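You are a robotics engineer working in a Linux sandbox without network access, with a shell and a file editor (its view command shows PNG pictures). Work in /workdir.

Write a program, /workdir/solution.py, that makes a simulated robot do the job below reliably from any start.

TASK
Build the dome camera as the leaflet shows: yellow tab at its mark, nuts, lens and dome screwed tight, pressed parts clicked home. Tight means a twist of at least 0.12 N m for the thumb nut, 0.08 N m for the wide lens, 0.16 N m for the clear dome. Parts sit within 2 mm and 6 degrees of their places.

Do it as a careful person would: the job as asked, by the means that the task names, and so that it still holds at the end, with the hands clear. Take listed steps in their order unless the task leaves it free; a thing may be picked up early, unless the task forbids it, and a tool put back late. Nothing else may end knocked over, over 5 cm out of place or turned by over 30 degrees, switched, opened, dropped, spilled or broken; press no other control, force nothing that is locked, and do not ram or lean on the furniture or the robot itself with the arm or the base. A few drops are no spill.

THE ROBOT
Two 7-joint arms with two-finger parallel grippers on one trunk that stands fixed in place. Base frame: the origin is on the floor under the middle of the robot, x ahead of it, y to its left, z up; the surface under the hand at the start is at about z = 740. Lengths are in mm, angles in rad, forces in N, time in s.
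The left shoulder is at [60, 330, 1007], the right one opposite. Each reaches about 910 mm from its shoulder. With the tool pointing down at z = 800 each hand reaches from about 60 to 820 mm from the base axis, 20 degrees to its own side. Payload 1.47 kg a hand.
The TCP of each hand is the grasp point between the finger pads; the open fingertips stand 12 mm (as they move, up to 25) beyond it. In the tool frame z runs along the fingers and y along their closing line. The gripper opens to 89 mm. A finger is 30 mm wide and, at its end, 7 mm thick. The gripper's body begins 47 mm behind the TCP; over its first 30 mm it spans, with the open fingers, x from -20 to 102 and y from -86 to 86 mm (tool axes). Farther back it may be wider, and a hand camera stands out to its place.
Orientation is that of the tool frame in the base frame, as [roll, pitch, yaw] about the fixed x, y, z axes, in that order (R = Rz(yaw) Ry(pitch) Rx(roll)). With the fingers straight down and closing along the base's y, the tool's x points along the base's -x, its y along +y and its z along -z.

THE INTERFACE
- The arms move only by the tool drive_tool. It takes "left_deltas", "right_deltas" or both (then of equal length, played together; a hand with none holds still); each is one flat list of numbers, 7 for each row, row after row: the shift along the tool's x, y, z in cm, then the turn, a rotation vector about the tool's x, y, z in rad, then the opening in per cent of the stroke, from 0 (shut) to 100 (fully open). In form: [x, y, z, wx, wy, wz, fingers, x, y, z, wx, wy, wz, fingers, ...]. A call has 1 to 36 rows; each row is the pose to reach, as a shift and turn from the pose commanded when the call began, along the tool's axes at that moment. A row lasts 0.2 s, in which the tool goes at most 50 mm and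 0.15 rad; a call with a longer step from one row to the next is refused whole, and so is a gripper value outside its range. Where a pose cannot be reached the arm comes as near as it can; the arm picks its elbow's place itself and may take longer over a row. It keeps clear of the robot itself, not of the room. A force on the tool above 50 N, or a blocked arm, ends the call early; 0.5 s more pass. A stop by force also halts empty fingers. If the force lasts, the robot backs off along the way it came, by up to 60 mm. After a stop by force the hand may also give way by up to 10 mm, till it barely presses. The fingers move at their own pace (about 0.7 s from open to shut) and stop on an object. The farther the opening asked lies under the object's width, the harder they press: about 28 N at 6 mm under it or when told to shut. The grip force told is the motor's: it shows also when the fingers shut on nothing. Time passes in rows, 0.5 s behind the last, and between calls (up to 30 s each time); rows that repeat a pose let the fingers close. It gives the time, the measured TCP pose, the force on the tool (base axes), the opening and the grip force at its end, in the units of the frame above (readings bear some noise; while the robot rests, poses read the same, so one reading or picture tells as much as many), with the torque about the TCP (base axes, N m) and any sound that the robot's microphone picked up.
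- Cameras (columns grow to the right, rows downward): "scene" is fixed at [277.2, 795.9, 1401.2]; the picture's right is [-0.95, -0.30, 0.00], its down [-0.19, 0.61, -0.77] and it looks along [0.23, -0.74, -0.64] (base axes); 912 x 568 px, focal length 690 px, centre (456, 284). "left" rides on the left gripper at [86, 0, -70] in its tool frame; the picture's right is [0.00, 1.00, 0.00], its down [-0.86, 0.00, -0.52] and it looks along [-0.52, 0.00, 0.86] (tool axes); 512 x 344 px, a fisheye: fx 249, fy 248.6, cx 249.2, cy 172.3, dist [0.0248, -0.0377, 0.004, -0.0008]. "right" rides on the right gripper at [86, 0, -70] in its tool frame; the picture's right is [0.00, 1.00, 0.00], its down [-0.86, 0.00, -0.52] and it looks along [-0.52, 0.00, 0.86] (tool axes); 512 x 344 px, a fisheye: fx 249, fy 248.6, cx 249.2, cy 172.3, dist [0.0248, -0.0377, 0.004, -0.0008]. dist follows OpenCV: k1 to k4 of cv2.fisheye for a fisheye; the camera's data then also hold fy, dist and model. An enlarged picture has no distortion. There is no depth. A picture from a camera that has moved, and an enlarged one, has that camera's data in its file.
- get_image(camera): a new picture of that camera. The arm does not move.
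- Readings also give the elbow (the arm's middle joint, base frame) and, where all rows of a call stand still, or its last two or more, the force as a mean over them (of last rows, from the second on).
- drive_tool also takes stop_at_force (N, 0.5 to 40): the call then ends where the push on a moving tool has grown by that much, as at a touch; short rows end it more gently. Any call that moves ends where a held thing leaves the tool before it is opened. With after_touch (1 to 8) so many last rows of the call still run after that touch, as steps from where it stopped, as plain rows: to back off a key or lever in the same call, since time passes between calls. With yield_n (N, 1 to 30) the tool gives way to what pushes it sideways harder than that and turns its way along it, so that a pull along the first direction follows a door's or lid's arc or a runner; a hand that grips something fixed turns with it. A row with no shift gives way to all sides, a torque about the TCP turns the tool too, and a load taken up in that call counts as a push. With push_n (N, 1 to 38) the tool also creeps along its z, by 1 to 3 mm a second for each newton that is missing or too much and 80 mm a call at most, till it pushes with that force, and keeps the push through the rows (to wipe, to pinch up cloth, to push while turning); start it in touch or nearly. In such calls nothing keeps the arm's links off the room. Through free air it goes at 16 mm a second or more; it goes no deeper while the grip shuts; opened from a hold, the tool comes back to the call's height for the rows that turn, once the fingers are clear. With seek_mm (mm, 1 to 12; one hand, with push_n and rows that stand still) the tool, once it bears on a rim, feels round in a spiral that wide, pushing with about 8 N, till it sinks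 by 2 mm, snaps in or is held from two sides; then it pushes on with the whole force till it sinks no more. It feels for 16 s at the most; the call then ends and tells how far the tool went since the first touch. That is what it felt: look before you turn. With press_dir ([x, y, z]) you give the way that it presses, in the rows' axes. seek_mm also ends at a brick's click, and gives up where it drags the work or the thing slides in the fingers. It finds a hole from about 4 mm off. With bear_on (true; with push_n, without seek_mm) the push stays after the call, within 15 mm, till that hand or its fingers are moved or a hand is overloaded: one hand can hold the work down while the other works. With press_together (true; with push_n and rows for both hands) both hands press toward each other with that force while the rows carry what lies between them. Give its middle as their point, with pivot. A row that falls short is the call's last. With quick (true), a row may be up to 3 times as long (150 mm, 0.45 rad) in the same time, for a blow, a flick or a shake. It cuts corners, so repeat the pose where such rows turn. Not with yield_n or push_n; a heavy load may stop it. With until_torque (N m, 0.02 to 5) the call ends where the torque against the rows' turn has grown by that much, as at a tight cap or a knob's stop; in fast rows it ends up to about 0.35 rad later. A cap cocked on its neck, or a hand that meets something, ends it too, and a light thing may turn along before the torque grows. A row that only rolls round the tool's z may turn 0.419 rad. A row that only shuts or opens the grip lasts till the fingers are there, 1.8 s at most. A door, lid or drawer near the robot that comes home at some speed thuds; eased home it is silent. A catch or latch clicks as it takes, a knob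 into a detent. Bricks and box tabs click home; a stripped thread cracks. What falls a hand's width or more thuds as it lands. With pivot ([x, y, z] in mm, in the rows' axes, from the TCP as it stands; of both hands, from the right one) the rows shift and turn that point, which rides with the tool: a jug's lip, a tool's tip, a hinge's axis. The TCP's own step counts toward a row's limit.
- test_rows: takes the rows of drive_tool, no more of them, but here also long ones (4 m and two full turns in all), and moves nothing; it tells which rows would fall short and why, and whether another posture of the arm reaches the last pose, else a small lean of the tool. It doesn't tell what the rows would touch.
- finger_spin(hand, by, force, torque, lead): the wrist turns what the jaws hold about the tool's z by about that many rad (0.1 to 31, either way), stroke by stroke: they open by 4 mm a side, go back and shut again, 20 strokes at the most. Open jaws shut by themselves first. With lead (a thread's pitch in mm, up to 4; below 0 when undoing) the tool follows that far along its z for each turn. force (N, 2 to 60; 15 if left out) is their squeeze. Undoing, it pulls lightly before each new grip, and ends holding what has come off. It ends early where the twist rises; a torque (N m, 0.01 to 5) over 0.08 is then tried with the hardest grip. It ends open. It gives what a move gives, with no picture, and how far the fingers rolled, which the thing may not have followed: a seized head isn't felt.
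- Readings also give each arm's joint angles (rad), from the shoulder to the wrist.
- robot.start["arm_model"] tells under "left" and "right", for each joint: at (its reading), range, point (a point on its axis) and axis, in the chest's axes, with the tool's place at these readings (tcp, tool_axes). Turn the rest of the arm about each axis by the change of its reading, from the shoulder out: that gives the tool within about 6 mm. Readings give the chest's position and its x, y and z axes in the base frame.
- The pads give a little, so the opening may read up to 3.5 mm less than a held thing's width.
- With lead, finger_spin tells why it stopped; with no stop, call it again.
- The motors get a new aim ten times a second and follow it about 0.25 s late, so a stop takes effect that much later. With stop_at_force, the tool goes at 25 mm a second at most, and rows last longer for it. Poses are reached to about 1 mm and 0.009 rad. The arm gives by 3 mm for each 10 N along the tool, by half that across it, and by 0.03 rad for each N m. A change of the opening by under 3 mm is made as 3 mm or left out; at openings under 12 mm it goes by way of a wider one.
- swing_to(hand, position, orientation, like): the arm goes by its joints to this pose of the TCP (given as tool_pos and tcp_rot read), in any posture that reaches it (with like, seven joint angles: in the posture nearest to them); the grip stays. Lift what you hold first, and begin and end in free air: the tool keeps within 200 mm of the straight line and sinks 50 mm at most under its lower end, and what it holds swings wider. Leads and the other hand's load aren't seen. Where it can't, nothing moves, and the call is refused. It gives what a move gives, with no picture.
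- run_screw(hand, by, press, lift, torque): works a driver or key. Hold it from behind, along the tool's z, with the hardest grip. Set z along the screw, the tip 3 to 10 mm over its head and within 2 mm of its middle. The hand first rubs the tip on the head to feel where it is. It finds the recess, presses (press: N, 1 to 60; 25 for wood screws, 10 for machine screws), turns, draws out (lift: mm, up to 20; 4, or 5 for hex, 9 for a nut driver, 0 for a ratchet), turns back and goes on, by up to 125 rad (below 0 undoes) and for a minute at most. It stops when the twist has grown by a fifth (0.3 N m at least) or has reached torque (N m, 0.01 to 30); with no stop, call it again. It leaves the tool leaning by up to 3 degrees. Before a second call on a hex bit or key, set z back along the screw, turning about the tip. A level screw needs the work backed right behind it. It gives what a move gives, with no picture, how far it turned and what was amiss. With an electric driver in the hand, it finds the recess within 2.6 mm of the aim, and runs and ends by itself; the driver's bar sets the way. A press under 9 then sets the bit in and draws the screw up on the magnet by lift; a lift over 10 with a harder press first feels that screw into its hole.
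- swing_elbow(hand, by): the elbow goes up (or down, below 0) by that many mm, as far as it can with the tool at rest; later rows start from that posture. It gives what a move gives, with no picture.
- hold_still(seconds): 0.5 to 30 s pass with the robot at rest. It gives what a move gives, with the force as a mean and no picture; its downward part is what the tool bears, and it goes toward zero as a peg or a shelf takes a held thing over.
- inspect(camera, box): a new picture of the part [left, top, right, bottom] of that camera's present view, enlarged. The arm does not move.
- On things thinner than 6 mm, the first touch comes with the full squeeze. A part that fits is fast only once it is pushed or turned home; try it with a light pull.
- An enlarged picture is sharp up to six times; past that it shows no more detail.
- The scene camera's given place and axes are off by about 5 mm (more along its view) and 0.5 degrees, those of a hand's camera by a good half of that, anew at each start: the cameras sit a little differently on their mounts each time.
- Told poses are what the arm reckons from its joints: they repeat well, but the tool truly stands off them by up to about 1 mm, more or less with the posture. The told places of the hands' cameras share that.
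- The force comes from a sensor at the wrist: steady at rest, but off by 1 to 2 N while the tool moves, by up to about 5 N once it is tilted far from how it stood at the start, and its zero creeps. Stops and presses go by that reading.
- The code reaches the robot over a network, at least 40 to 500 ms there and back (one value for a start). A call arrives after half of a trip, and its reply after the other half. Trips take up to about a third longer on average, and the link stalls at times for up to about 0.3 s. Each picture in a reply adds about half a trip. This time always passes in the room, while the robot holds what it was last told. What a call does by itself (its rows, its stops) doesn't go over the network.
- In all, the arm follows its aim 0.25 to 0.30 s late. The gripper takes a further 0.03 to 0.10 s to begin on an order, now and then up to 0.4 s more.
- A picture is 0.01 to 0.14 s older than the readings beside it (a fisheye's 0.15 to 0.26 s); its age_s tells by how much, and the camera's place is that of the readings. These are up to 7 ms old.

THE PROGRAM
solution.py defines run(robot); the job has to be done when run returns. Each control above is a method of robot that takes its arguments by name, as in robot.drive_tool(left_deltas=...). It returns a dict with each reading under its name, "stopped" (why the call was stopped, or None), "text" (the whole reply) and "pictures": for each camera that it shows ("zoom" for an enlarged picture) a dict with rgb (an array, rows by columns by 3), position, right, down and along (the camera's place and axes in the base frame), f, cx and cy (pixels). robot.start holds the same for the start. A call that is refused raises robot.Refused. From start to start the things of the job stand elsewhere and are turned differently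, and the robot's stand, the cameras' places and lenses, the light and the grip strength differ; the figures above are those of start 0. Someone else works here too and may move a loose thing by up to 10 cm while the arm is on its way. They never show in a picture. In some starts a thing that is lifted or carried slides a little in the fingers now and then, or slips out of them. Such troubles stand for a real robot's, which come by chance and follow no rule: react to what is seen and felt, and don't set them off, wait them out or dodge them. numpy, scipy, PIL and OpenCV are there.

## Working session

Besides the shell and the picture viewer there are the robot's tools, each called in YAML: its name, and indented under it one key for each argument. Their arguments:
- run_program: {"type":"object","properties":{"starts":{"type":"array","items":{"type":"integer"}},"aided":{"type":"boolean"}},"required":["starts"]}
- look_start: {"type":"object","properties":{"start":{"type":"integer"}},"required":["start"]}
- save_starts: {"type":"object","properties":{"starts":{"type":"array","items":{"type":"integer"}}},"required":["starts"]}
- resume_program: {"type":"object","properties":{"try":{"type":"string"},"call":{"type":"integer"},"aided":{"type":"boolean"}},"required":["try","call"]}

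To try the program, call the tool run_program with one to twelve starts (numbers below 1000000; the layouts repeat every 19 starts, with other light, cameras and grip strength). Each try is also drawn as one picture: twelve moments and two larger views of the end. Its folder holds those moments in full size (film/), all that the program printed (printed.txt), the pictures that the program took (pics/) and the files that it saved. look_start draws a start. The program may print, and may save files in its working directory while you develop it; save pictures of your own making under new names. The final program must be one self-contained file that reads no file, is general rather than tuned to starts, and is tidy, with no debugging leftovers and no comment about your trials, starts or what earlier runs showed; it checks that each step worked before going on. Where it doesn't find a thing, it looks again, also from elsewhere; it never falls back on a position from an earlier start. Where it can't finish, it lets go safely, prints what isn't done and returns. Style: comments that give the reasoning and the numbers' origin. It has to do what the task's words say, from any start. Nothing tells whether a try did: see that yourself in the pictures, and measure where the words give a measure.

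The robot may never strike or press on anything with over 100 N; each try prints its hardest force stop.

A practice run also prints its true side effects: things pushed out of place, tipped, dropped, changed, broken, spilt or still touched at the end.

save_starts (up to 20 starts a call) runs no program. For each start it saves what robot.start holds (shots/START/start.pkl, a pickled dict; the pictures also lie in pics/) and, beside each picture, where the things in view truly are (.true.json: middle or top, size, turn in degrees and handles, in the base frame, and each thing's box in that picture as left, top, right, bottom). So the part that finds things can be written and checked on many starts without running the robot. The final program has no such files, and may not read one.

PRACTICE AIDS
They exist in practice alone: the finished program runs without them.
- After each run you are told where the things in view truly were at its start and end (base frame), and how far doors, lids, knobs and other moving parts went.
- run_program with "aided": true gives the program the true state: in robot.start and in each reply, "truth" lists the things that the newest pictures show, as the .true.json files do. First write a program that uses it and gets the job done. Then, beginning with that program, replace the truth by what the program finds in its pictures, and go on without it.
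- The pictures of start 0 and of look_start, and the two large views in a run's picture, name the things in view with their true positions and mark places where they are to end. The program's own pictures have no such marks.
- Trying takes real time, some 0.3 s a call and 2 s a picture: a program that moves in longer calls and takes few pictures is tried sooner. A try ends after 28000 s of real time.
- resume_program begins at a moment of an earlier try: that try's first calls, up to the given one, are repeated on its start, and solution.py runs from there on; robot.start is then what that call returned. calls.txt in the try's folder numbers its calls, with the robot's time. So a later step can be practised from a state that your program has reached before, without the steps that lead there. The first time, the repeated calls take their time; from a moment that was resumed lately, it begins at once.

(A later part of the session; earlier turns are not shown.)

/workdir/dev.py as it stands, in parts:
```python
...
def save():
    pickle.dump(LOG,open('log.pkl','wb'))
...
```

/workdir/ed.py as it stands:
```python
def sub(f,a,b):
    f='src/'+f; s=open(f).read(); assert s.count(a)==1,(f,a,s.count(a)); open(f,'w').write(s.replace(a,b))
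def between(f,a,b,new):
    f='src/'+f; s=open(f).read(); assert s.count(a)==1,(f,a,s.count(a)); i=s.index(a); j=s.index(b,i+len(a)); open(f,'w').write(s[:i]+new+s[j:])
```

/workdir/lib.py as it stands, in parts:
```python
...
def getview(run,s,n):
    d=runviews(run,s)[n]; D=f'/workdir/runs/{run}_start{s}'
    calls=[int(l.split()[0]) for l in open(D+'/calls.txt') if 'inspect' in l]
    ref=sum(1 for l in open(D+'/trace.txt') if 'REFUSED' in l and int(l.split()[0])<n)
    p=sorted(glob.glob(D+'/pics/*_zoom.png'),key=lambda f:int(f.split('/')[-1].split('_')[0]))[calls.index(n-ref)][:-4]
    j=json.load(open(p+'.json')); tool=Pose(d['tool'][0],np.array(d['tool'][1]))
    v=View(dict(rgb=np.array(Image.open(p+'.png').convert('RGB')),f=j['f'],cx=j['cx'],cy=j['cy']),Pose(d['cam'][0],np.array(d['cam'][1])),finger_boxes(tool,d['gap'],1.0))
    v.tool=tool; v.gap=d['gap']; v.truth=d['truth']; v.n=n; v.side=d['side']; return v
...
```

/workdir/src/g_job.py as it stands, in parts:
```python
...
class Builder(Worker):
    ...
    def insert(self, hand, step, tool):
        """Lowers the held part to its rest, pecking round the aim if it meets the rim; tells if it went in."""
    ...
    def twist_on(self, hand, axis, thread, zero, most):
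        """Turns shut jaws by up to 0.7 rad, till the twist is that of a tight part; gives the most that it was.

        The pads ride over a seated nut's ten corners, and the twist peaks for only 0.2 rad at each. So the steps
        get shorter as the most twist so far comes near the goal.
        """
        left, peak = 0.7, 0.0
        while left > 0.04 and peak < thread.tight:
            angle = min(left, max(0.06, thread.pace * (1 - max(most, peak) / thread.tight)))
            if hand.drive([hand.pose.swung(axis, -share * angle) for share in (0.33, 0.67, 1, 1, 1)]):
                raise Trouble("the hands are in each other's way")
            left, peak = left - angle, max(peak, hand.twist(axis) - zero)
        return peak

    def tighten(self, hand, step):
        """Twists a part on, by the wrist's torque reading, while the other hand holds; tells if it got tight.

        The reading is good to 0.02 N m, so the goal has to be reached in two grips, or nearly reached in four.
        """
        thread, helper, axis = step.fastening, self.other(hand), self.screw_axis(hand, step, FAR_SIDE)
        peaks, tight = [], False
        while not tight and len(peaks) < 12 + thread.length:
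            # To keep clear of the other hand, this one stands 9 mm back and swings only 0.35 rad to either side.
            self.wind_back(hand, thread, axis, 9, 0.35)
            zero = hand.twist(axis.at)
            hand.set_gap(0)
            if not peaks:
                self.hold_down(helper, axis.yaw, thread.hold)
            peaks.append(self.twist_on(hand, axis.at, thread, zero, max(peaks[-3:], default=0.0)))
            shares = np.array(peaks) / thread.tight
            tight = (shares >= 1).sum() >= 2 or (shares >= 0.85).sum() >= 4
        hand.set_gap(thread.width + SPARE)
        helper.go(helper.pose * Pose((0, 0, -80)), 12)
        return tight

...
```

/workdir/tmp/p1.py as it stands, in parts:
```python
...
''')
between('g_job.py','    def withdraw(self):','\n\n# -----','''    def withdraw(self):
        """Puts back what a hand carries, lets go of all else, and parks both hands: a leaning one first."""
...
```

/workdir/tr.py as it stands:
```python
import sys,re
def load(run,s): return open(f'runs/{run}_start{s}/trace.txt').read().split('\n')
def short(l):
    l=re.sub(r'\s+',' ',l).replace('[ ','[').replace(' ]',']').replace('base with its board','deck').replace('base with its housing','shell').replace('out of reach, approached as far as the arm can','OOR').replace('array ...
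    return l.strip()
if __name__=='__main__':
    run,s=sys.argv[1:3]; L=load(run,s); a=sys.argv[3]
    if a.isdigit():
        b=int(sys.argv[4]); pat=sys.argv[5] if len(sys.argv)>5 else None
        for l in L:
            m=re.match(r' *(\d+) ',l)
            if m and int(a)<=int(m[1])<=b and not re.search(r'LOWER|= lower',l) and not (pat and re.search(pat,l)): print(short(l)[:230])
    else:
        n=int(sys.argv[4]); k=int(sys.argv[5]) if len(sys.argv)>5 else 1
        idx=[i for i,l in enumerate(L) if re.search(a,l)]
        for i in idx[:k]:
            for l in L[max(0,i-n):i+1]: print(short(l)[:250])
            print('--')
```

```bash
cd /workdir; python3 - <<'EOF'
import re
from tr import *
for s in (55,56,58,59,61,62,63,64,65,66,67):
    L=load('043',s)
    for i,l in enumerate(L):
        if 'TIGHTEN' in l and 'dome' in l:
            w=[x for x in L[:i] if 'FIT base with its housing' in x][-1]
            print(s,short(w)[:150])
            for x in L[i:i+30]:
                if 'stop_=4' in x or 'push_' in x or 'stop_=6' in x: print('    ',short(x)[:150])
EOF
python3 tr.py 043 64 1073 1112 | cut -c1-140
```

```text
55 947 1717.9 FIT shell view 947 [523.41 8.35 740.22] yaw 99.8 lean 0.000 sup 0.72 n 102 moved [-0.06 0.55 0.05] 0.0 true-fit [-0.41 -0.35 -0.22] yaw 0.2
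     982 1802.0 . L 3 [479.4 46.9 799.8] y-2.29 l0.79 w2.11 s0.67 g0.0/23 [0.9 -0.1 -1.4] stop_=6
     983 1803.9 . L 10 [479.5 46.7 796.8] y-2.28 l0.79 w2.13 s0.68 g0.0/23 [1. 0. -0.5] stop_=4 STOP row 6: force
     984 1805.7 . L 6 [479.7 47. 796.2] y-2.28 l0.80 w2.12 s0.67 g0.0/23 [-7.4 4.7 17.7] push_=18 bear_=True
56 1128 2281.6 FIT shell view 1128 [582.2 -17.14 739.94] yaw 105.2 lean 0.000 sup 0.81 n 102 moved [0.11 -0.45 -0.03] -0.0 true-fit [-0.2 0.14 0.06] yaw 
     1165 2373.9 . L 3 [542.1 25.5 798.7] y-2.38 l0.79 w0.59 s-0.73 g0.0/17 [-0.4 0.1 1.1] stop_=6
     1166 2375.7 . L 9 [542. 25.4 797.] y-2.38 l0.79 w0.59 s-0.73 g0.0/18 [-0.4 0.2 1.7] stop_=4 STOP row 5: force
     1167 2377.7 . L 6 [542.3 25.2 796.1] y-2.39 l0.80 w0.58 s-0.73 g0.0/17 [-7.6 6.6 18.3] push_=18 bear_=True
58 1109 2187.9 FIT shell view 1109 [566.07 -20.13 741.32] yaw 65.3 lean 0.000 sup 0.81 n 102 moved [-0.39 0.21 -0.32] -0.0 true-fit [-0.07 0.13 -1.32] ya
     1144 2276.8 . L 3 [525.3 21.6 800.8] y-2.36 l0.79 w0.48 s-0.89 g0.0/23 [-1. 1.5 0.9] stop_=6
     1145 2279.2 . L 10 [525.4 21.7 796.1] y-2.38 l0.80 w0.47 s-0.88 g0.0/23 [-1.1 1.2 1.7] stop_=4 STOP row 8: force
     1146 2281.1 . L 6 [525.5 21.4 795.1] y-2.38 l0.80 w0.46 s-0.88 g0.0/22 [-6.5 5.9 16.4] push_=18 bear_=True
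59 947 1741.7 FIT shell view 947 [502.95 22.96 740.13] yaw 73.9 lean 0.000 sup 0.71 n 102 moved [-0.46 -0.98 0.15] -0.0 true-fit [1.05 0.04 -0.13] yaw 0.
     982 1823.2 . L 3 [457.6 60. 798.7] y-2.24 l0.79 w1.72 s0.22 g0.0/17 [0.4 -1.3 -0.5] stop_=6
     983 1824.9 . L 9 [457.6 60.4 796.7] y-2.25 l0.79 w1.71 s0.23 g0.0/17 [0.1 -0.9 0.1] stop_=4 STOP row 5: force
     984 1826.8 . L 6 [457.9 60. 796.] y-2.25 l0.80 w1.71 s0.22 g0.0/17 [-7. 4.5 17.] push_=18 bear_=True
61 1369 2838.8 FIT shell view 1369 [584.26 -69.37 739.97] yaw 107.8 lean 0.000 sup 0.72 n 102 moved [-0.32 -0.37 0.24] 0.0 true-fit [-1.26 1.37 0.03] yaw
     1402 2926.2 . L 3 [548. -24.4 799.6] y-2.46 l0.79 w0.40 s-0.91 g0.0/21 [0.7 0.3 -0.2] stop_=6
     1403 2927.9 . L 10 [547.7 -24.5 797.1] y-2.46 l0.79 w0.40 s-0.91 g0.0/21 [0.8 0.3 0.6] stop_=4 STOP row 5: force
     1404 2929.9 . L 6 [547.7 -24.6 795.9] y-2.47 l0.80 w0.39 s-0.91 g0.0/21 [-6.2 7.7 17.6] push_=18 bear_=True
62 1170 2518.8 FIT shell view 1170 [443.16 -39.85 740.33] yaw 66.1 lean 0.000 sup 0.75 n 102 moved [-0.73 0.03 0.04] 0.0 true-fit [0.84 -0.15 -0.33] yaw 
     1208 2617.2 . L 3 [397.7 -2. 800.9] y0.87 l0.79 w-1.94 s-0.45 g0.0/19 [-0.7 -1.5 0.8] stop_=6
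     1209 2619.2 . L 11 [398.3 -2.1 797.3] y0.87 l0.79 w-1.94 s-0.45 g0.0/20 [-0.3 -1.3 1.4] stop_=4 STOP row 5: force
     1210 2621.3 . L 6 [398.6 -2.4 796.7] y0.87 l0.80 w-1.94 s-0.45 g0.0/19 [-5.8 4.4 15.9] push_=18 bear_=True
63 997 2320.1 FIT shell view 997 [543.19 -73.07 740.] yaw 103.3 lean 0.000 sup 0.71 n 102 moved [-0.38 0.14 0.26] -0.0 true-fit [0.81 0.07 0.] yaw -0.3
     1034 2425.0 . L 3 [505. -28.7 799.4] y-2.43 l0.79 w0.80 s-0.59 g0.0/23 [1. 0.1 -1.5] stop_=6
     1035 2427.0 . L 10 [505. -28.4 797.4] y-2.43 l0.79 w0.79 s-0.60 g0.0/23 [1. 0.3 -1.] stop_=4 STOP row 4: force
     1036 2428.9 . L 8 [504.9 -28.3 797.3] y-2.43 l0.79 w0.78 s-0.61 g0.0/22 [1. 0. -0.4] stop_=6 STOP row 5: force
     1037 2431.2 . L 6 [505. -28.7 796.7] y-2.43 l0.80 w0.76 s-0.62 g0.0/23 [-5. 7.2 15.8] push_=18 bear_=True
64 1049 2003.1 FIT shell view 1049 [534.91 18.58 740.82] yaw 76.7 lean 0.000 sup 0.75 n 102 moved [-0.2 -0.01 0.05] -0.0 true-fit [0.09 -0.58 -0.82] yaw 
     1085 2089.7 . L 3 [490.9 56.6 800.1] y-2.29 l0.79 w2.20 s0.79 g0.0/22 [-0.3 0.1 0.] stop_=6
     1086 2091.7 . L 10 [490.8 57.1 796.8] y-2.28 l0.79 w2.20 s0.78 g0.0/23 [0. -0.2 0.6] stop_=4 STOP row 7: force
     1087 2093.6 . L 6 [491.2 56.9 795.8] y-2.28 l0.80 w2.19 s0.77 g0.0/23 [-6.7 3.9 16.5] push_=18 bear_=True
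65 1077 2329.8 FIT shell view 1077 [572.76 46.4 739.84] yaw 106.9 lean 0.000 sup 0.80 n 102 moved [0.08 -0.3 -0.] 0.0 true-fit [0.24 1.6 0.16] yaw 0.1
     1110 2416.0 . L 3 [528.4 85.2 799.7] y-2.28 l0.79 w0.54 s-0.81 g0.0/23 [0. -0.2 1.] stop_=6
     1111 2418.9 . L 10 [529.1 84.9 789.4] y-2.29 l0.79 w0.52 s-0.81 g0.0/23 [0. -0.1 0.8] stop_=4
65 1178 2558.6 FIT shell view 1178 [589.56 41.25 740.72] yaw -0.0 lean 0.001 sup 0.75 n 102 moved [0.38 -0.35 -0.53] -0.0 true-fit [0.44 -0.25 -0.72] yaw
     1207 2630.8 . R 3 [551. -2.9 800.3] y2.42 l0.79 w0.84 s-0.46 g0.0/22 [-0.4 -0.9 0.4] stop_=6
     1208 2633.1 . R 10 [551.3 -2.8 796.4] y2.42 l0.79 w0.84 s-0.47 g0.0/22 [-0.5 -0.9 1.3] stop_=4 STOP row 7: force
     1209 2635.2 . R 6 [551.5 -2.5 795.5] y2.43 l0.80 w0.83 s-0.47 g0.0/23 [-7.6 -7.4 16.5] push_=18 bear_=True
66 974 1776.0 FIT shell view 974 [514.91 -106.78 740.28] yaw 6.8 lean 0.000 sup 0.71 n 102 moved [-1.11 0.38 0.14] -0.0 true-fit [0.09 -0.22 -0.28] yaw 0
     1009 1862.5 . L 3 [478.2 -60.9 799.8] y-2.47 l0.79 w0.48 s-0.95 g0.0/23 [-0.7 0.7 3.5] stop_=6
     1010 1864.3 . L 10 [478.3 -61.4 796.5] y-2.47 l0.79 w0.47 s-0.95 g0.0/23 [-0.9 0.8 3.8] stop_=4 STOP row 7: force
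     1011 1866.2 . L 6 [478.4 -61.8 795.7] y-2.47 l0.79 w0.47 s-0.95 g0.0/22 [-6.2 7.2 16.6] push_=18 bear_=True
67 1022 1872.1 FIT shell view 1022 [534.79 63.27 740.19] yaw 87.2 lean 0.000 sup 0.76 n 102 moved [-0.3 -0.76 0.09] 0.0 true-fit [0.21 0.73 -0.19] yaw -0
     1058 1956.1 . L 3 [488.7 98.4 799.3] y-2.23 l0.79 w2.06 s0.66 g0.0/21 [0.5 1.3 0.3] stop_=6
     1059 1957.9 . L 10 [488.7 99. 797.4] y-2.23 l0.79 w2.06 s0.65 g0.0/21 [1. 1. 0.8] stop_=4 STOP row 6: force
     1060 1959.7 . L 6 [489. 98.8 796.6] y-2.23 l0.80 w2.05 s0.65 g0.0/21 [-6.2 4.8 16.5] push_=18 bear_=True
1073 2066.3 . R 9 [535.3 17.4 806.8] y-2.81 l0.01 w0.44 s0.14 g58.3/28 [0.1 -1.2 0.7] until=0.075 STOP row 4: torque
1073 2066.3 TIGHTEN right clear dome@[0 0 37]
1074 2068.3 . R 5 [543.1 16.5 806.] y2.77 l0.00 w1.06 s0.07 g64.7/0 [0.3 -0.2 -0.6]
1074 2068.3 twist 0.049
1075 2069.9 . R 1 [543.2 15.1 806.8] y2.78 l0.00 w1.06 s0.07 g58.0/28 [0.8 -2.4 2.3]
1075 2069.9 HOLD_DOWN left -0.716
1076 2073.1 . L 12 [379.3 379.2 980.6] y-2.29 l0.79 w0.48 s-0.22 g0.0/23 [0. 0. -0.3]
1077 2074.2 . L 2 [379.6 379.9 1001.] y-2.29 l0.79 w0.53 s-0.17 g0.0/23 [-0.1 0.2 -0.3]
1078 2076.1 . SWING left [0.26 -1.09 -0.77 2.84 -0.01 0.78 0.53] -> [-0.57 -0.77 -0.03 2.77 0.85 1.09 -0.14] want [-0.56 -0.75 -0.03 2.81 0.
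1079 2077.2 . L 2 [378.6 378.5 979.5] y-2.28 l0.79 w-0.18 s-0.89 g0.0/22 [0. 0. 0.]
1080 2080.4 . L 12 [447.5 94.7 851.4] y-2.29 l0.79 w-1.12 s-2.52 g0.0/22 [0.1 0. 0.1]
1081 2082.2 . L 5 [447.7 95.1 997.3] y-2.29 l0.79 w0.39 s-1.01 g0.0/22 [0.1 -0.1 -0.3]
1082 2084.9 . SWING left [-0.03 -0.52 0.62 2.63 1.27 0.35 0.39] -> [0.99 -0.5 -0.56 2.75 -0.38 0.07 1.61] want [0.34 0.13 0.01 2.81 -0.47 -0
1083 2086.7 . L 5 [447.5 95. 850.9] y-2.29 l0.79 w2.04 s0.65 g0.0/23 [-0.2 -0.2 -0.2]
1084 2088.4 . L 5 [486.8 61.2 806.1] y-2.30 l0.78 w2.20 s0.79 g0.0/23 [0. 0.1 -0.4]
1085 2089.7 . L 3 [490.9 56.6 800.1] y-2.29 l0.79 w2.20 s0.79 g0.0/22 [-0.3 0.1 0.] stop_=6
1086 2091.7 . L 10 [490.8 57.1 796.8] y-2.28 l0.79 w2.20 s0.78 g0.0/23 [0. -0.2 0.6] stop_=4 STOP row 7: force
1087 2093.6 . L 6 [491.2 56.9 795.8] y-2.28 l0.80 w2.19 s0.77 g0.0/23 [-6.7 3.9 16.5] push_=18 bear_=True
1088 2095.3 . R 5 [542.9 14.8 806.7] y2.68 l0.01 w1.15 s0.07 g58.0/27 [1.5 -2. -0.2]
1088 2095.3 twist 0.230
1089 2097.1 . R 5 [542.8 14. 806.8] y2.62 l0.01 w1.20 s0.06 g58.0/27 [2.1 -2.3 -0.4]
1089 2097.1 twist 0.271
1090 2098.8 . R 5 [542.6 13.5 806.7] y2.57 l0.01 w1.25 s0.06 g58.0/28 [1.8 -2.7 -0.2]
1090 2098.8 twist 0.278
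1091 2100.6 . R 5 [541.8 12.1 806.7] y2.51 l0.01 w1.30 s0.05 g58.0/28 [1.5 -3.3 -0.3]
1091 2100.6 twist 0.417
1092 2102.3 . R 4 [543.2 16.8 806.5] y2.77 l0.00 w1.07 s0.07 g65.2/0 [0. -0.4 -0.2]
1092 2102.3 twist 0.027
1093 2103.9 . R 1 [542.5 13.7 806.8] y2.76 l0.01 w1.06 s0.07 g58.9/28 [-2.7 -4.5 3.1]
1094 2105.6 . R 5 [542.7 13.3 806.9] y2.72 l0.00 w1.10 s0.06 g58.9/28 [-3. -6.4 3.3]
1094 2105.6 twist 0.524
1095 2107.2 . R 1 [542.4 13.2 807.] y2.72 l0.00 w1.10 s0.06 g66.7/0 [0. 0. -0.4]
1096 2109.5 . L 8 [449.1 93.1 842.3] y-2.28 l0.79 w2.07 s0.66 g0.0/23 [-0.2 0.1 -0.1]
1096 2109.5 = tighten True
1097 2110.3 . R 1 [542.7 13.2 807.] y2.72 l0.00 w1.10 s0.06 g66.7/0 [-0.1 -0.1 -0.4]
1098 2112.3 . R 6 [543.1 16.5 855.3] y2.70 l0.00 w1.11 s0.05 g66.7/0 [0.2 -0.1 -0.6]
1098 2112.3 FIND_FITTED right clear dome@[0 0 37]
1099 2113.4 . L 2 [449. 93.7 855.5] y-2.28 l0.79 w2.05 s0.64 g0.0/23 [-0.1 -0.1 -0.4]
1100 2115.5 . SWING left [1.29 0.24 -1.03 2.75 -0.77 -0.69 2.05] -> [0.32 0.11 0.01 2.8 -0.51 -0.58 1.74] want [0.34 0.17 0.01 2.8 -0.46 -0.
1101 2116.6 . L 2 [450.1 93.4 842.7] y-2.29 l0.79 w1.68 s0.28 g0.0/23 [0. 0.1 -0.4]
1102 2121.2 . L 12 [379.9 379.9 978.1] y-2.41 l0.01 w1.27 s0.70 g0.0/22 [-0.9 -0.4 0.3]
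1103 2122.5 . L 3 [379.7 380.1 1029.] y-2.41 l0.01 w1.25 s0.68 g0.0/23 [-0.4 0. 0.4]
1104 2124.8 . SWING left [1.11 -0.98 -0.84 2.3 -0.66 1.61 1.25] -> [-0.17 -0.53 0.01 2.36 0.01 1.32 0.57] want [-0.16 -0.51 -0. 2.49 0.01 1.
1105 2126.1 . L 3 [379.7 380. 978.5] y-2.41 l0.00 w0.57 s-0.01 g0.0/23 [-0.6 -0.2 0.2]
1106 2127.8 . R 5 [502.8 33.2 855.7] y2.70 l0.01 w1.18 s0.05 g66.7/0 [0.1 -0.4 -0.4]
1107 2127.8 FIT shell view 1107 [536.33 16.36 740.69] yaw 76.7 lean 0.000 sup 0.74 n 102 moved [1.42 -2.22 -0.12] 0.0 true-fit [-0.33 -0.36 
1108 2127.8 FIT clear dome view 1108 [536.26 16.36 777.92] yaw 76.7 lean 0.003 sup 0.82 n 105 moved [1.35 -2.21 0.1] -0.0
1108 2127.8 = find_fitted [-0.01 0.07 0.23] y-0.0
1108 2127.8 WITHDRAW
1109 2129.7 . R 1 [502.9 33.2 855.8] y2.70 l0.01 w1.18 s0.05 g74.8/0 [0. -0.5 -0.5]
1110 2131.3 . R 5 [502.7 33. 901.] y2.70 l0.01 w1.17 s0.04 g74.8/0 [-0.1 -0.3 -0.4]
1111 2134.9 . R 14 [380.6 -380.4 980.6] y2.33 l0.00 w0.77 s0.11 g74.8/0 [0.1 -0.3 -0.2]
1111 2134.9 END real 6648 cpu 181
```

```bash
cd /workdir; cat > tmp/p2.py <<'EOF'
import sys; sys.path.insert(0,'.')
from ed import *
sub('g_job.py','''            angle = min(left, max(0.06, thread.pace * (1 - max(most, peak) / thread.tight)))
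''','''            angle = min(left, max(min(0.06, thread.pace / 3), thread.pace * (1 - max(most, peak) / thread.tight)))
''')
sub('g_job.py','''            tight = (shares >= 1).sum() >= 2 or (shares >= 0.85).sum() >= 4
''','''            tight = shares.max() >= 1.5 or (shares >= 1).sum() >= 2 or (shares >= 0.85).sum() >= 4
''')
sub('g_job.py','''so the goal has to be reached in two grips, or nearly reached in four.''','''so the goal has to be passed by far, reached in two grips or neared in four.''')
EOF
python3 tmp/p2.py; for s in 21 29 30 31 20 22; do echo == $s; grep -h "DROPPED\|LAID" runs/042_start$s/trace.txt | sed 's/ \+/ /g' | python3 -c "
import sys,re,ast
for l in sys.stdin:
    m=re.search(r'(DROPPED|LAID) ([a-z ]+) (\d+) (.*)',l); t=ast.literal_eval(m[4]) if m[4]!='None' else {}
    print(m[2],m[3],t.get('centre'),t.get('foot_top_z'),'yaw',t.get('yaw'),'tilt',t.get('tilt'),end=' | ')
" | cut -c1-1500; echo; done; grep -h "LAID" runs/042_start20/trace.txt | head -1
```

```text
== 21
microphone 71 [283.0, 405.0, 747.0] [740.0, 754.0] yaw 62.0 tilt 0 | spacer sleeve 82 [587.0, 34.0, 746.0] [738.0, 754.0] yaw 71.0 tilt 90 | spacer sleeve 92 [481.0, 163.0, 753.0] [748.0, 759.0] yaw 148.0 tilt 0 | spacer sleeve 101 [530.0, 401.0, 753.0] [748.0, 759.0] yaw -34.0 tilt 0 | drying capsule 110 [410.0, 213.0, 755.0] [748.0, 762.0] yaw -98.0 tilt 0 | thumb nut 119 [427.0, 267.0, 754.0] [748.0, 760.0] yaw -66.0 tilt 0 | thumb nut 128 [418.0, 39.0, 746.0] [740.0, 752.0] yaw 147.0 tilt 0 | thumb nut 136 [507.0, 215.0, 754.0] [748.0, 760.0] yaw -176.0 tilt 0 | night module 147 [396.0, 86.0, 750.0] [740.0, 760.0] yaw -44.0 tilt 0 | wide lens 156 [256.0, -210.0, 746.0] [740.0, 753.0] yaw -28.0 tilt 0 | infrared ring 166 [299.0, 42.0, 747.0] [740.0, 755.0] yaw 23.0 tilt 0 | dome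 liner 176 [359.0, -284.0, 760.0] [748.0, 772.0] yaw -72.0 tilt 0 | clear dome 185 None None yaw None tilt None | 

== 29
microphone 69 [407.0, 375.0, 755.0] [748.0, 762.0] yaw -70.0 tilt 0 | spacer sleeve 77 [428.0, 68.0, 746.0] [738.0, 754.0] yaw -53.0 tilt 90 | spacer sleeve 85 [428.0, 68.0, 746.0] [738.0, 754.0] yaw -53.0 tilt 90 | spacer sleeve 94 [630.0, 123.0, 745.0] [740.0, 751.0] yaw -106.0 tilt 0 | drying capsule 104 [415.0, 209.0, 755.0] [745.0, 765.0] yaw -2.0 tilt 90 | thumb nut 112 [509.0, 208.0, 755.0] [745.0, 765.0] yaw 56.0 tilt 90 | thumb nut 120 [509.0, 208.0, 755.0] [745.0, 765.0] yaw 56.0 tilt 90 | night module 133 [533.0, 210.0, 758.0] [748.0, 768.0] yaw -77.0 tilt 0 | wide lens 143 [406.0, -169.0, 754.0] [748.0, 761.0] yaw -176.0 tilt 0 | infrared ring 154 [433.0, 6.0, 747.0] [740.0, 755.0] yaw 85.0 tilt 0 | dome liner 163 [492.0, -163.0, 760.0] [748.0, 772.0] yaw -110.0 tilt 0 | clear dome 174 None None yaw None tilt None | 

== 30
microphone 67 [316.0, 437.0, 749.0] [739.0, 759.0] yaw 44.0 tilt 36 | spacer sleeve 76 [422.0, 130.0, 745.0] [740.0, 751.0] yaw -7.0 tilt 0 | spacer sleeve 87 [438.0, 561.0, 746.0] [738.0, 754.0] yaw -168.0 tilt 90 | spacer sleeve 95 [422.0, 130.0, 745.0] [740.0, 751.0] yaw -7.0 tilt 0 | drying capsule 105 [440.0, 303.0, 755.0] [748.0, 762.0] yaw 149.0 tilt 0 | thumb nut 113 [403.0, 261.0, 755.0] [745.0, 765.0] yaw 97.0 tilt 90 | thumb nut 121 [427.0, 373.0, 754.0] [748.0, 760.0] yaw -177.0 tilt 0 | thumb nut 129 [519.0, 174.0, 746.0] [740.0, 752.0] yaw -173.0 tilt 0 | night module 137 [488.0, 231.0, 758.0] [748.0, 768.0] yaw -70.0 tilt 0 | wide lens 148 [411.0, -97.0, 754.0] [748.0, 761.0] yaw -1.0 tilt 0 | infrared ring 157 [347.0, 88.0, 747.0] [740.0, 755.0] yaw -47.0 tilt 0 | dome liner 165 [522.0, -84.0, 760.0] [748.0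, 772.0] yaw -24.0 tilt 0 | clear dome 176 None None yaw None tilt None | 

== 31
microphone 68 [576.0, 202.0, 755.0] [748.0, 762.0] yaw 86.0 tilt 0 | spacer sleeve 76 [506.0, 178.0, 746.0] [738.0, 754.0] yaw 138.0 tilt 90 | spacer sleeve 84 [469.0, 0.0, 745.0] [740.0, 751.0] yaw -78.0 tilt 0 | spacer sleeve 94 [593.0, 277.0, 753.0] [748.0, 759.0] yaw 144.0 tilt 0 | drying capsule 102 [579.0, 247.0, 755.0] [748.0, 762.0] yaw 101.0 tilt 0 | thumb nut 110 [657.0, 200.0, 754.0] [748.0, 760.0] yaw -91.0 tilt 0 | thumb nut 122 [613.0, 173.0, 754.0] [748.0, 760.0] yaw -179.0 tilt 0 | night module 135 [475.0, 222.0, 750.0] [740.0, 760.0] yaw 170.0 tilt 0 | wide lens 144 [569.0, -300.0, 754.0] [748.0, 761.0] yaw -88.0 tilt 0 | infrared ring 153 [466.0, -150.0, 747.0] [740.0, 755.0] yaw -84.0 tilt 0 | dome liner 165 [535.0, -90.0, 752.0] [740.0, 764.0] yaw -2.0 tilt 0 | clear dome 175 None None yaw None tilt None | 

== 20
spacer sleeve 72 [484.0, 133.0, 754.0] [746.0, 762.0] yaw -106.0 tilt 90 | spacer sleeve 74 [484.0, 133.0, 754.0] [746.0, 762.0] yaw -106.0 tilt 90 | spacer sleeve 76 [484.0, 133.0, 754.0] [746.0, 762.0] yaw -106.0 tilt 90 | spacer sleeve 79 [484.0, 133.0, 754.0] [746.0, 762.0] yaw -106.0 tilt 90 | spacer sleeve 85 [484.0, 133.0, 754.0] [746.0, 762.0] yaw -106.0 tilt 90 | thumb nut 106 [533.0, 40.0, 747.0] [737.0, 757.0] yaw 57.0 tilt 90 | thumb nut 108 [533.0, 40.0, 747.0] [737.0, 757.0] yaw 57.0 tilt 90 | thumb nut 110 [533.0, 40.0, 747.0] [737.0, 757.0] yaw 57.0 tilt 90 | thumb nut 113 [533.0, 40.0, 747.0] [737.0, 757.0] yaw 57.0 tilt 90 | thumb nut 119 [533.0, 40.0, 747.0] [737.0, 757.0] yaw 57.0 tilt 90 | drying capsule 133 [518.0, 119.0, 755.0] [747.0, 763.0] yaw -35.0 tilt 90 | drying capsule 135 [518.0, 119.0, 755.0] [747.0, 763.0] yaw -35.0 tilt 90 | drying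 capsule 137 [518.0, 119.0, 755.0] [747.0, 763.0] yaw -35.0 tilt 90 | drying capsule 140 [518.0, 119.0, 755.0] [747.0, 763.0] yaw -35.0 tilt 90 | drying capsule 143 [518.0, 119.0, 755.0] [747.0, 763.0] yaw -35.0 tilt 90 | microphone 162 [496.0, 3.0, 746.0] [738.0, 754.0] yaw 53.0 tilt 90 | microphone 164 [496.0, 3.0, 746.0] [738.0, 754.0] yaw 53.0 tilt 90 | microphone 166 [496.0, 3.0, 746.0] [738.0, 754.0] yaw 53.0 tilt 90 | microphone 172 [496.0, 3.0, 746.0] [738.0, 754.0] yaw 53.0 tilt 90 | microphone 178 [496.0, 3.0, 746.0] [738.0, 754.0] yaw 53.0 tilt 90 | night module 192 [472.0, 188.0, 760.0] [743.0, 778.0] y

== 22
spacer sleeve 71 [482.0, 129.0, 754.0] [746.0, 762.0] yaw -121.0 tilt 90 | spacer sleeve 73 [482.0, 129.0, 754.0] [746.0, 762.0] yaw -121.0 tilt 90 | spacer sleeve 75 [482.0, 129.0, 754.0] [746.0, 762.0] yaw -121.0 tilt 90 | spacer sleeve 78 [482.0, 129.0, 754.0] [746.0, 762.0] yaw -121.0 tilt 90 | spacer sleeve 82 [482.0, 129.0, 754.0] [746.0, 762.0] yaw -121.0 tilt 90 | thumb nut 98 [487.0, -6.0, 747.0] [737.0, 757.0] yaw -133.0 tilt 90 | thumb nut 100 [487.0, -6.0, 747.0] [737.0, 757.0] yaw -133.0 tilt 90 | thumb nut 105 [487.0, -6.0, 747.0] [737.0, 757.0] yaw -133.0 tilt 90 | thumb nut 111 [487.0, -6.0, 747.0] [737.0, 757.0] yaw -133.0 tilt 90 | thumb nut 117 [487.0, -6.0, 747.0] [737.0, 757.0] yaw -133.0 tilt 90 | drying capsule 130 [524.0, 85.0, 755.0] [748.0, 762.0] yaw 112.0 tilt 0 | drying capsule 132 [524.0, 85.0, 755.0] [748.0, 762.0] yaw 112.0 tilt 0 | drying capsule 134 [524.0, 85.0, 755.0] [748.0, 762.0] yaw 112.0 tilt 0 | drying capsule 140 [524.0, 85.0, 755.0] [748.0, 762.0] yaw 112.0 tilt 0 | drying capsule 146 [524.0, 85.0, 755.0] [748.0, 762.0] yaw 112.0 tilt 0 | microphone 160 [484.0, -94.0, 746.0] [738.0, 754.0] yaw 117.0 tilt 90 |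 microphone 162 [484.0, -94.0, 746.0] [738.0, 754.0] yaw 117.0 tilt 90 | microphone 164 [484.0, -94.0, 746.0] [738.0, 754.0] yaw 117.0 tilt 90 | microphone 167 [484.0, -94.0, 746.0] [738.0, 754.0] yaw 117.0 tilt 90 | microphone 170 [484.0, -94.0, 746.0] [738.0, 754.0] yaw 117.0 tilt 90 | thumb nut 199 [473.0, -156.0, 747.0] [737

  72  138.3  LAID spacer sleeve 72 {'name': 'spacer sleeve', 'centre': [484.0, 133.0, 754.0], 'size': [13.0, 13.0, 11.0], 'yaw': -106.0, 'tilt': 90, 'foot_top_z': [746.0, 762.0]}
```

```bash
cd /workdir; cat > t44.py <<'EOF'
from lib import *
import sys
rows=[]
for s,ns in ((20,(74,76,79,85)),(20,(108,110,113,119)),(20,(135,137,140,143)),(20,(164,166,172,178))):
    rows.append(np.concatenate([cv2.resize((255*(getview('042',s,n).rgb/255.)**0.8).astype(np.uint8),(300,300)) for n in ns],1))
Image.fromarray(np.concatenate(rows)).save('tmp/a.png')
EOF
python3 t44.py; grep -h "LAID night\|LAID thumb" runs/042_start20/trace.txt runs/042_start22/trace.txt| cut -c1-190
```

```text
 106  204.5  LAID thumb nut 106 {'name': 'thumb nut', 'centre': [533.0, 40.0, 747.0], 'size': [15.0, 15.0, 12.0], 'yaw': 57.0, 'tilt': 90, 'foot_top_z': [737.0, 757.0]}
 108  206.2  LAID thumb nut 108 {'name': 'thumb nut', 'centre': [533.0, 40.0, 747.0], 'size': [15.0, 15.0, 12.0], 'yaw': 57.0, 'tilt': 90, 'foot_top_z': [737.0, 757.0]}
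 110  210.1  LAID thumb nut 110 {'name': 'thumb nut', 'centre': [533.0, 40.0, 747.0], 'size': [15.0, 15.0, 12.0], 'yaw': 57.0, 'tilt': 90, 'foot_top_z': [737.0, 757.0]}
 113  217.4  LAID thumb nut 113 {'name': 'thumb nut', 'centre': [533.0, 40.0, 747.0], 'size': [15.0, 15.0, 12.0], 'yaw': 57.0, 'tilt': 90, 'foot_top_z': [737.0, 757.0]}
 119  229.8  LAID thumb nut 119 {'name': 'thumb nut', 'centre': [533.0, 40.0, 747.0], 'size': [15.0, 15.0, 12.0], 'yaw': 57.0, 'tilt': 90, 'foot_top_z': [737.0, 757.0]}
 192  378.8  LAID night module 192 {'name': 'night module', 'centre': [472.0, 188.0, 760.0], 'size': [25.0, 25.0, 20.0], 'yaw': -93.0, 'tilt': 90, 'foot_top_z': [743.0, 778.0]}
 194  380.5  LAID night module 194 {'name': 'night module', 'centre': [472.0, 188.0, 760.0], 'size': [25.0, 25.0, 20.0], 'yaw': -93.0, 'tilt': 90, 'foot_top_z': [743.0, 778.0]}
 196  384.4  LAID night module 196 {'name': 'night module', 'centre': [472.0, 188.0, 760.0], 'size': [25.0, 25.0, 20.0], 'yaw': -93.0, 'tilt': 90, 'foot_top_z': [743.0, 778.0]}
 199  391.7  LAID night module 199 {'name': 'night module', 'centre': [472.0, 188.0, 760.0], 'size': [25.0, 25.0, 20.0], 'yaw': -93.0, 'tilt': 90, 'foot_top_z': [743.0, 778.0]}
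 202  400.8  LAID night module 202 {'name': 'night module', 'centre': [472.0, 188.0, 760.0], 'size': [25.0, 25.0, 20.0], 'yaw': -93.0, 'tilt': 90, 'foot_top_z': [743.0, 778.0]}
 220  435.8  LAID thumb nut 220 {'name': 'thumb nut', 'centre': [498.0, -84.0, 747.0], 'size': [15.0, 15.0, 12.0], 'yaw': -132.0, 'tilt': 90, 'foot_top_z': [737.0, 757.0]}
 222  437.5  LAID thumb nut 222 {'name': 'thumb nut', 'centre': [498.0, -84.0, 747.0], 'size': [15.0, 15.0, 12.0], 'yaw': -132.0, 'tilt': 90, 'foot_top_z': [737.0, 757.0]}
 224  441.4  LAID thumb nut 224 {'name': 'thumb nut', 'centre': [498.0, -84.0, 747.0], 'size': [15.0, 15.0, 12.0], 'yaw': -132.0, 'tilt': 90, 'foot_top_z': [737.0, 757.0]}
 227  448.6  LAID thumb nut 227 {'name': 'thumb nut', 'centre': [498.0, -84.0, 747.0], 'size': [15.0, 15.0, 12.0], 'yaw': -132.0, 'tilt': 90, 'foot_top_z': [737.0, 757.0]}
 233  461.1  LAID thumb nut 233 {'name': 'thumb nut', 'centre': [498.0, -84.0, 747.0], 'size': [15.0, 15.0, 12.0], 'yaw': -132.0, 'tilt': 90, 'foot_top_z': [737.0, 757.0]}
  98  194.2  LAID thumb nut 98 {'name': 'thumb nut', 'centre': [487.0, -6.0, 747.0], 'size': [15.0, 15.0, 12.0], 'yaw': -133.0, 'tilt': 90, 'foot_top_z': [737.0, 757.0]}
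 100  195.9  LAID thumb nut 100 {'name': 'thumb nut', 'centre': [487.0, -6.0, 747.0], 'size': [15.0, 15.0, 12.0], 'yaw': -133.0, 'tilt': 90, 'foot_top_z': [737.0, 757.0]}
 105  203.3  LAID thumb nut 105 {'name': 'thumb nut', 'centre': [487.0, -6.0, 747.0], 'size': [15.0, 15.0, 12.0], 'yaw': -133.0, 'tilt': 90, 'foot_top_z': [737.0, 757.0]}
 111  214.0  LAID thumb nut 111 {'name': 'thumb nut', 'centre': [487.0, -6.0, 747.0], 'size': [15.0, 15.0, 12.0], 'yaw': -133.0, 'tilt': 90, 'foot_top_z': [737.0, 757.0]}
 117  226.7  LAID thumb nut 117 {'name': 'thumb nut', 'centre': [487.0, -6.0, 747.0], 'size': [15.0, 15.0, 12.0], 'yaw': -133.0, 'tilt': 90, 'foot_top_z': [737.0, 757.0]}
 199  393.5  LAID thumb nut 199 {'name': 'thumb nut', 'centre': [473.0, -156.0, 747.0], 'size': [15.0, 15.0, 12.0], 'yaw': -135.0, 'tilt': 90, 'foot_top_z': [737.0, 757.0]}
 201  395.2  LAID thumb nut 201 {'name': 'thumb nut', 'centre': [473.0, -156.0, 747.0], 'size': [15.0, 15.0, 12.0], 'yaw': -135.0, 'tilt': 90, 'foot_top_z': [737.0, 757.0]}
 203  399.2  LAID thumb nut 203 {'name': 'thumb nut', 'centre': [473.0, -156.0, 747.0], 'size': [15.0, 15.0, 12.0], 'yaw': -135.0, 'tilt': 90, 'foot_top_z': [737.0, 757.0]}
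 209  410.1  LAID thumb nut 209 {'name': 'thumb nut', 'centre': [473.0, -156.0, 747.0], 'size': [15.0, 15.0, 12.0], 'yaw': -135.0, 'tilt': 90, 'foot_top_z': [737.0, 757.0]}
 215  423.0  LAID thumb nut 215 {'name': 'thumb nut', 'centre': [473.0, -156.0, 747.0], 'size': [15.0, 15.0, 12.0], 'yaw': -135.0, 'tilt': 90, 'foot_top_z': [737.0, 757.0]}
```

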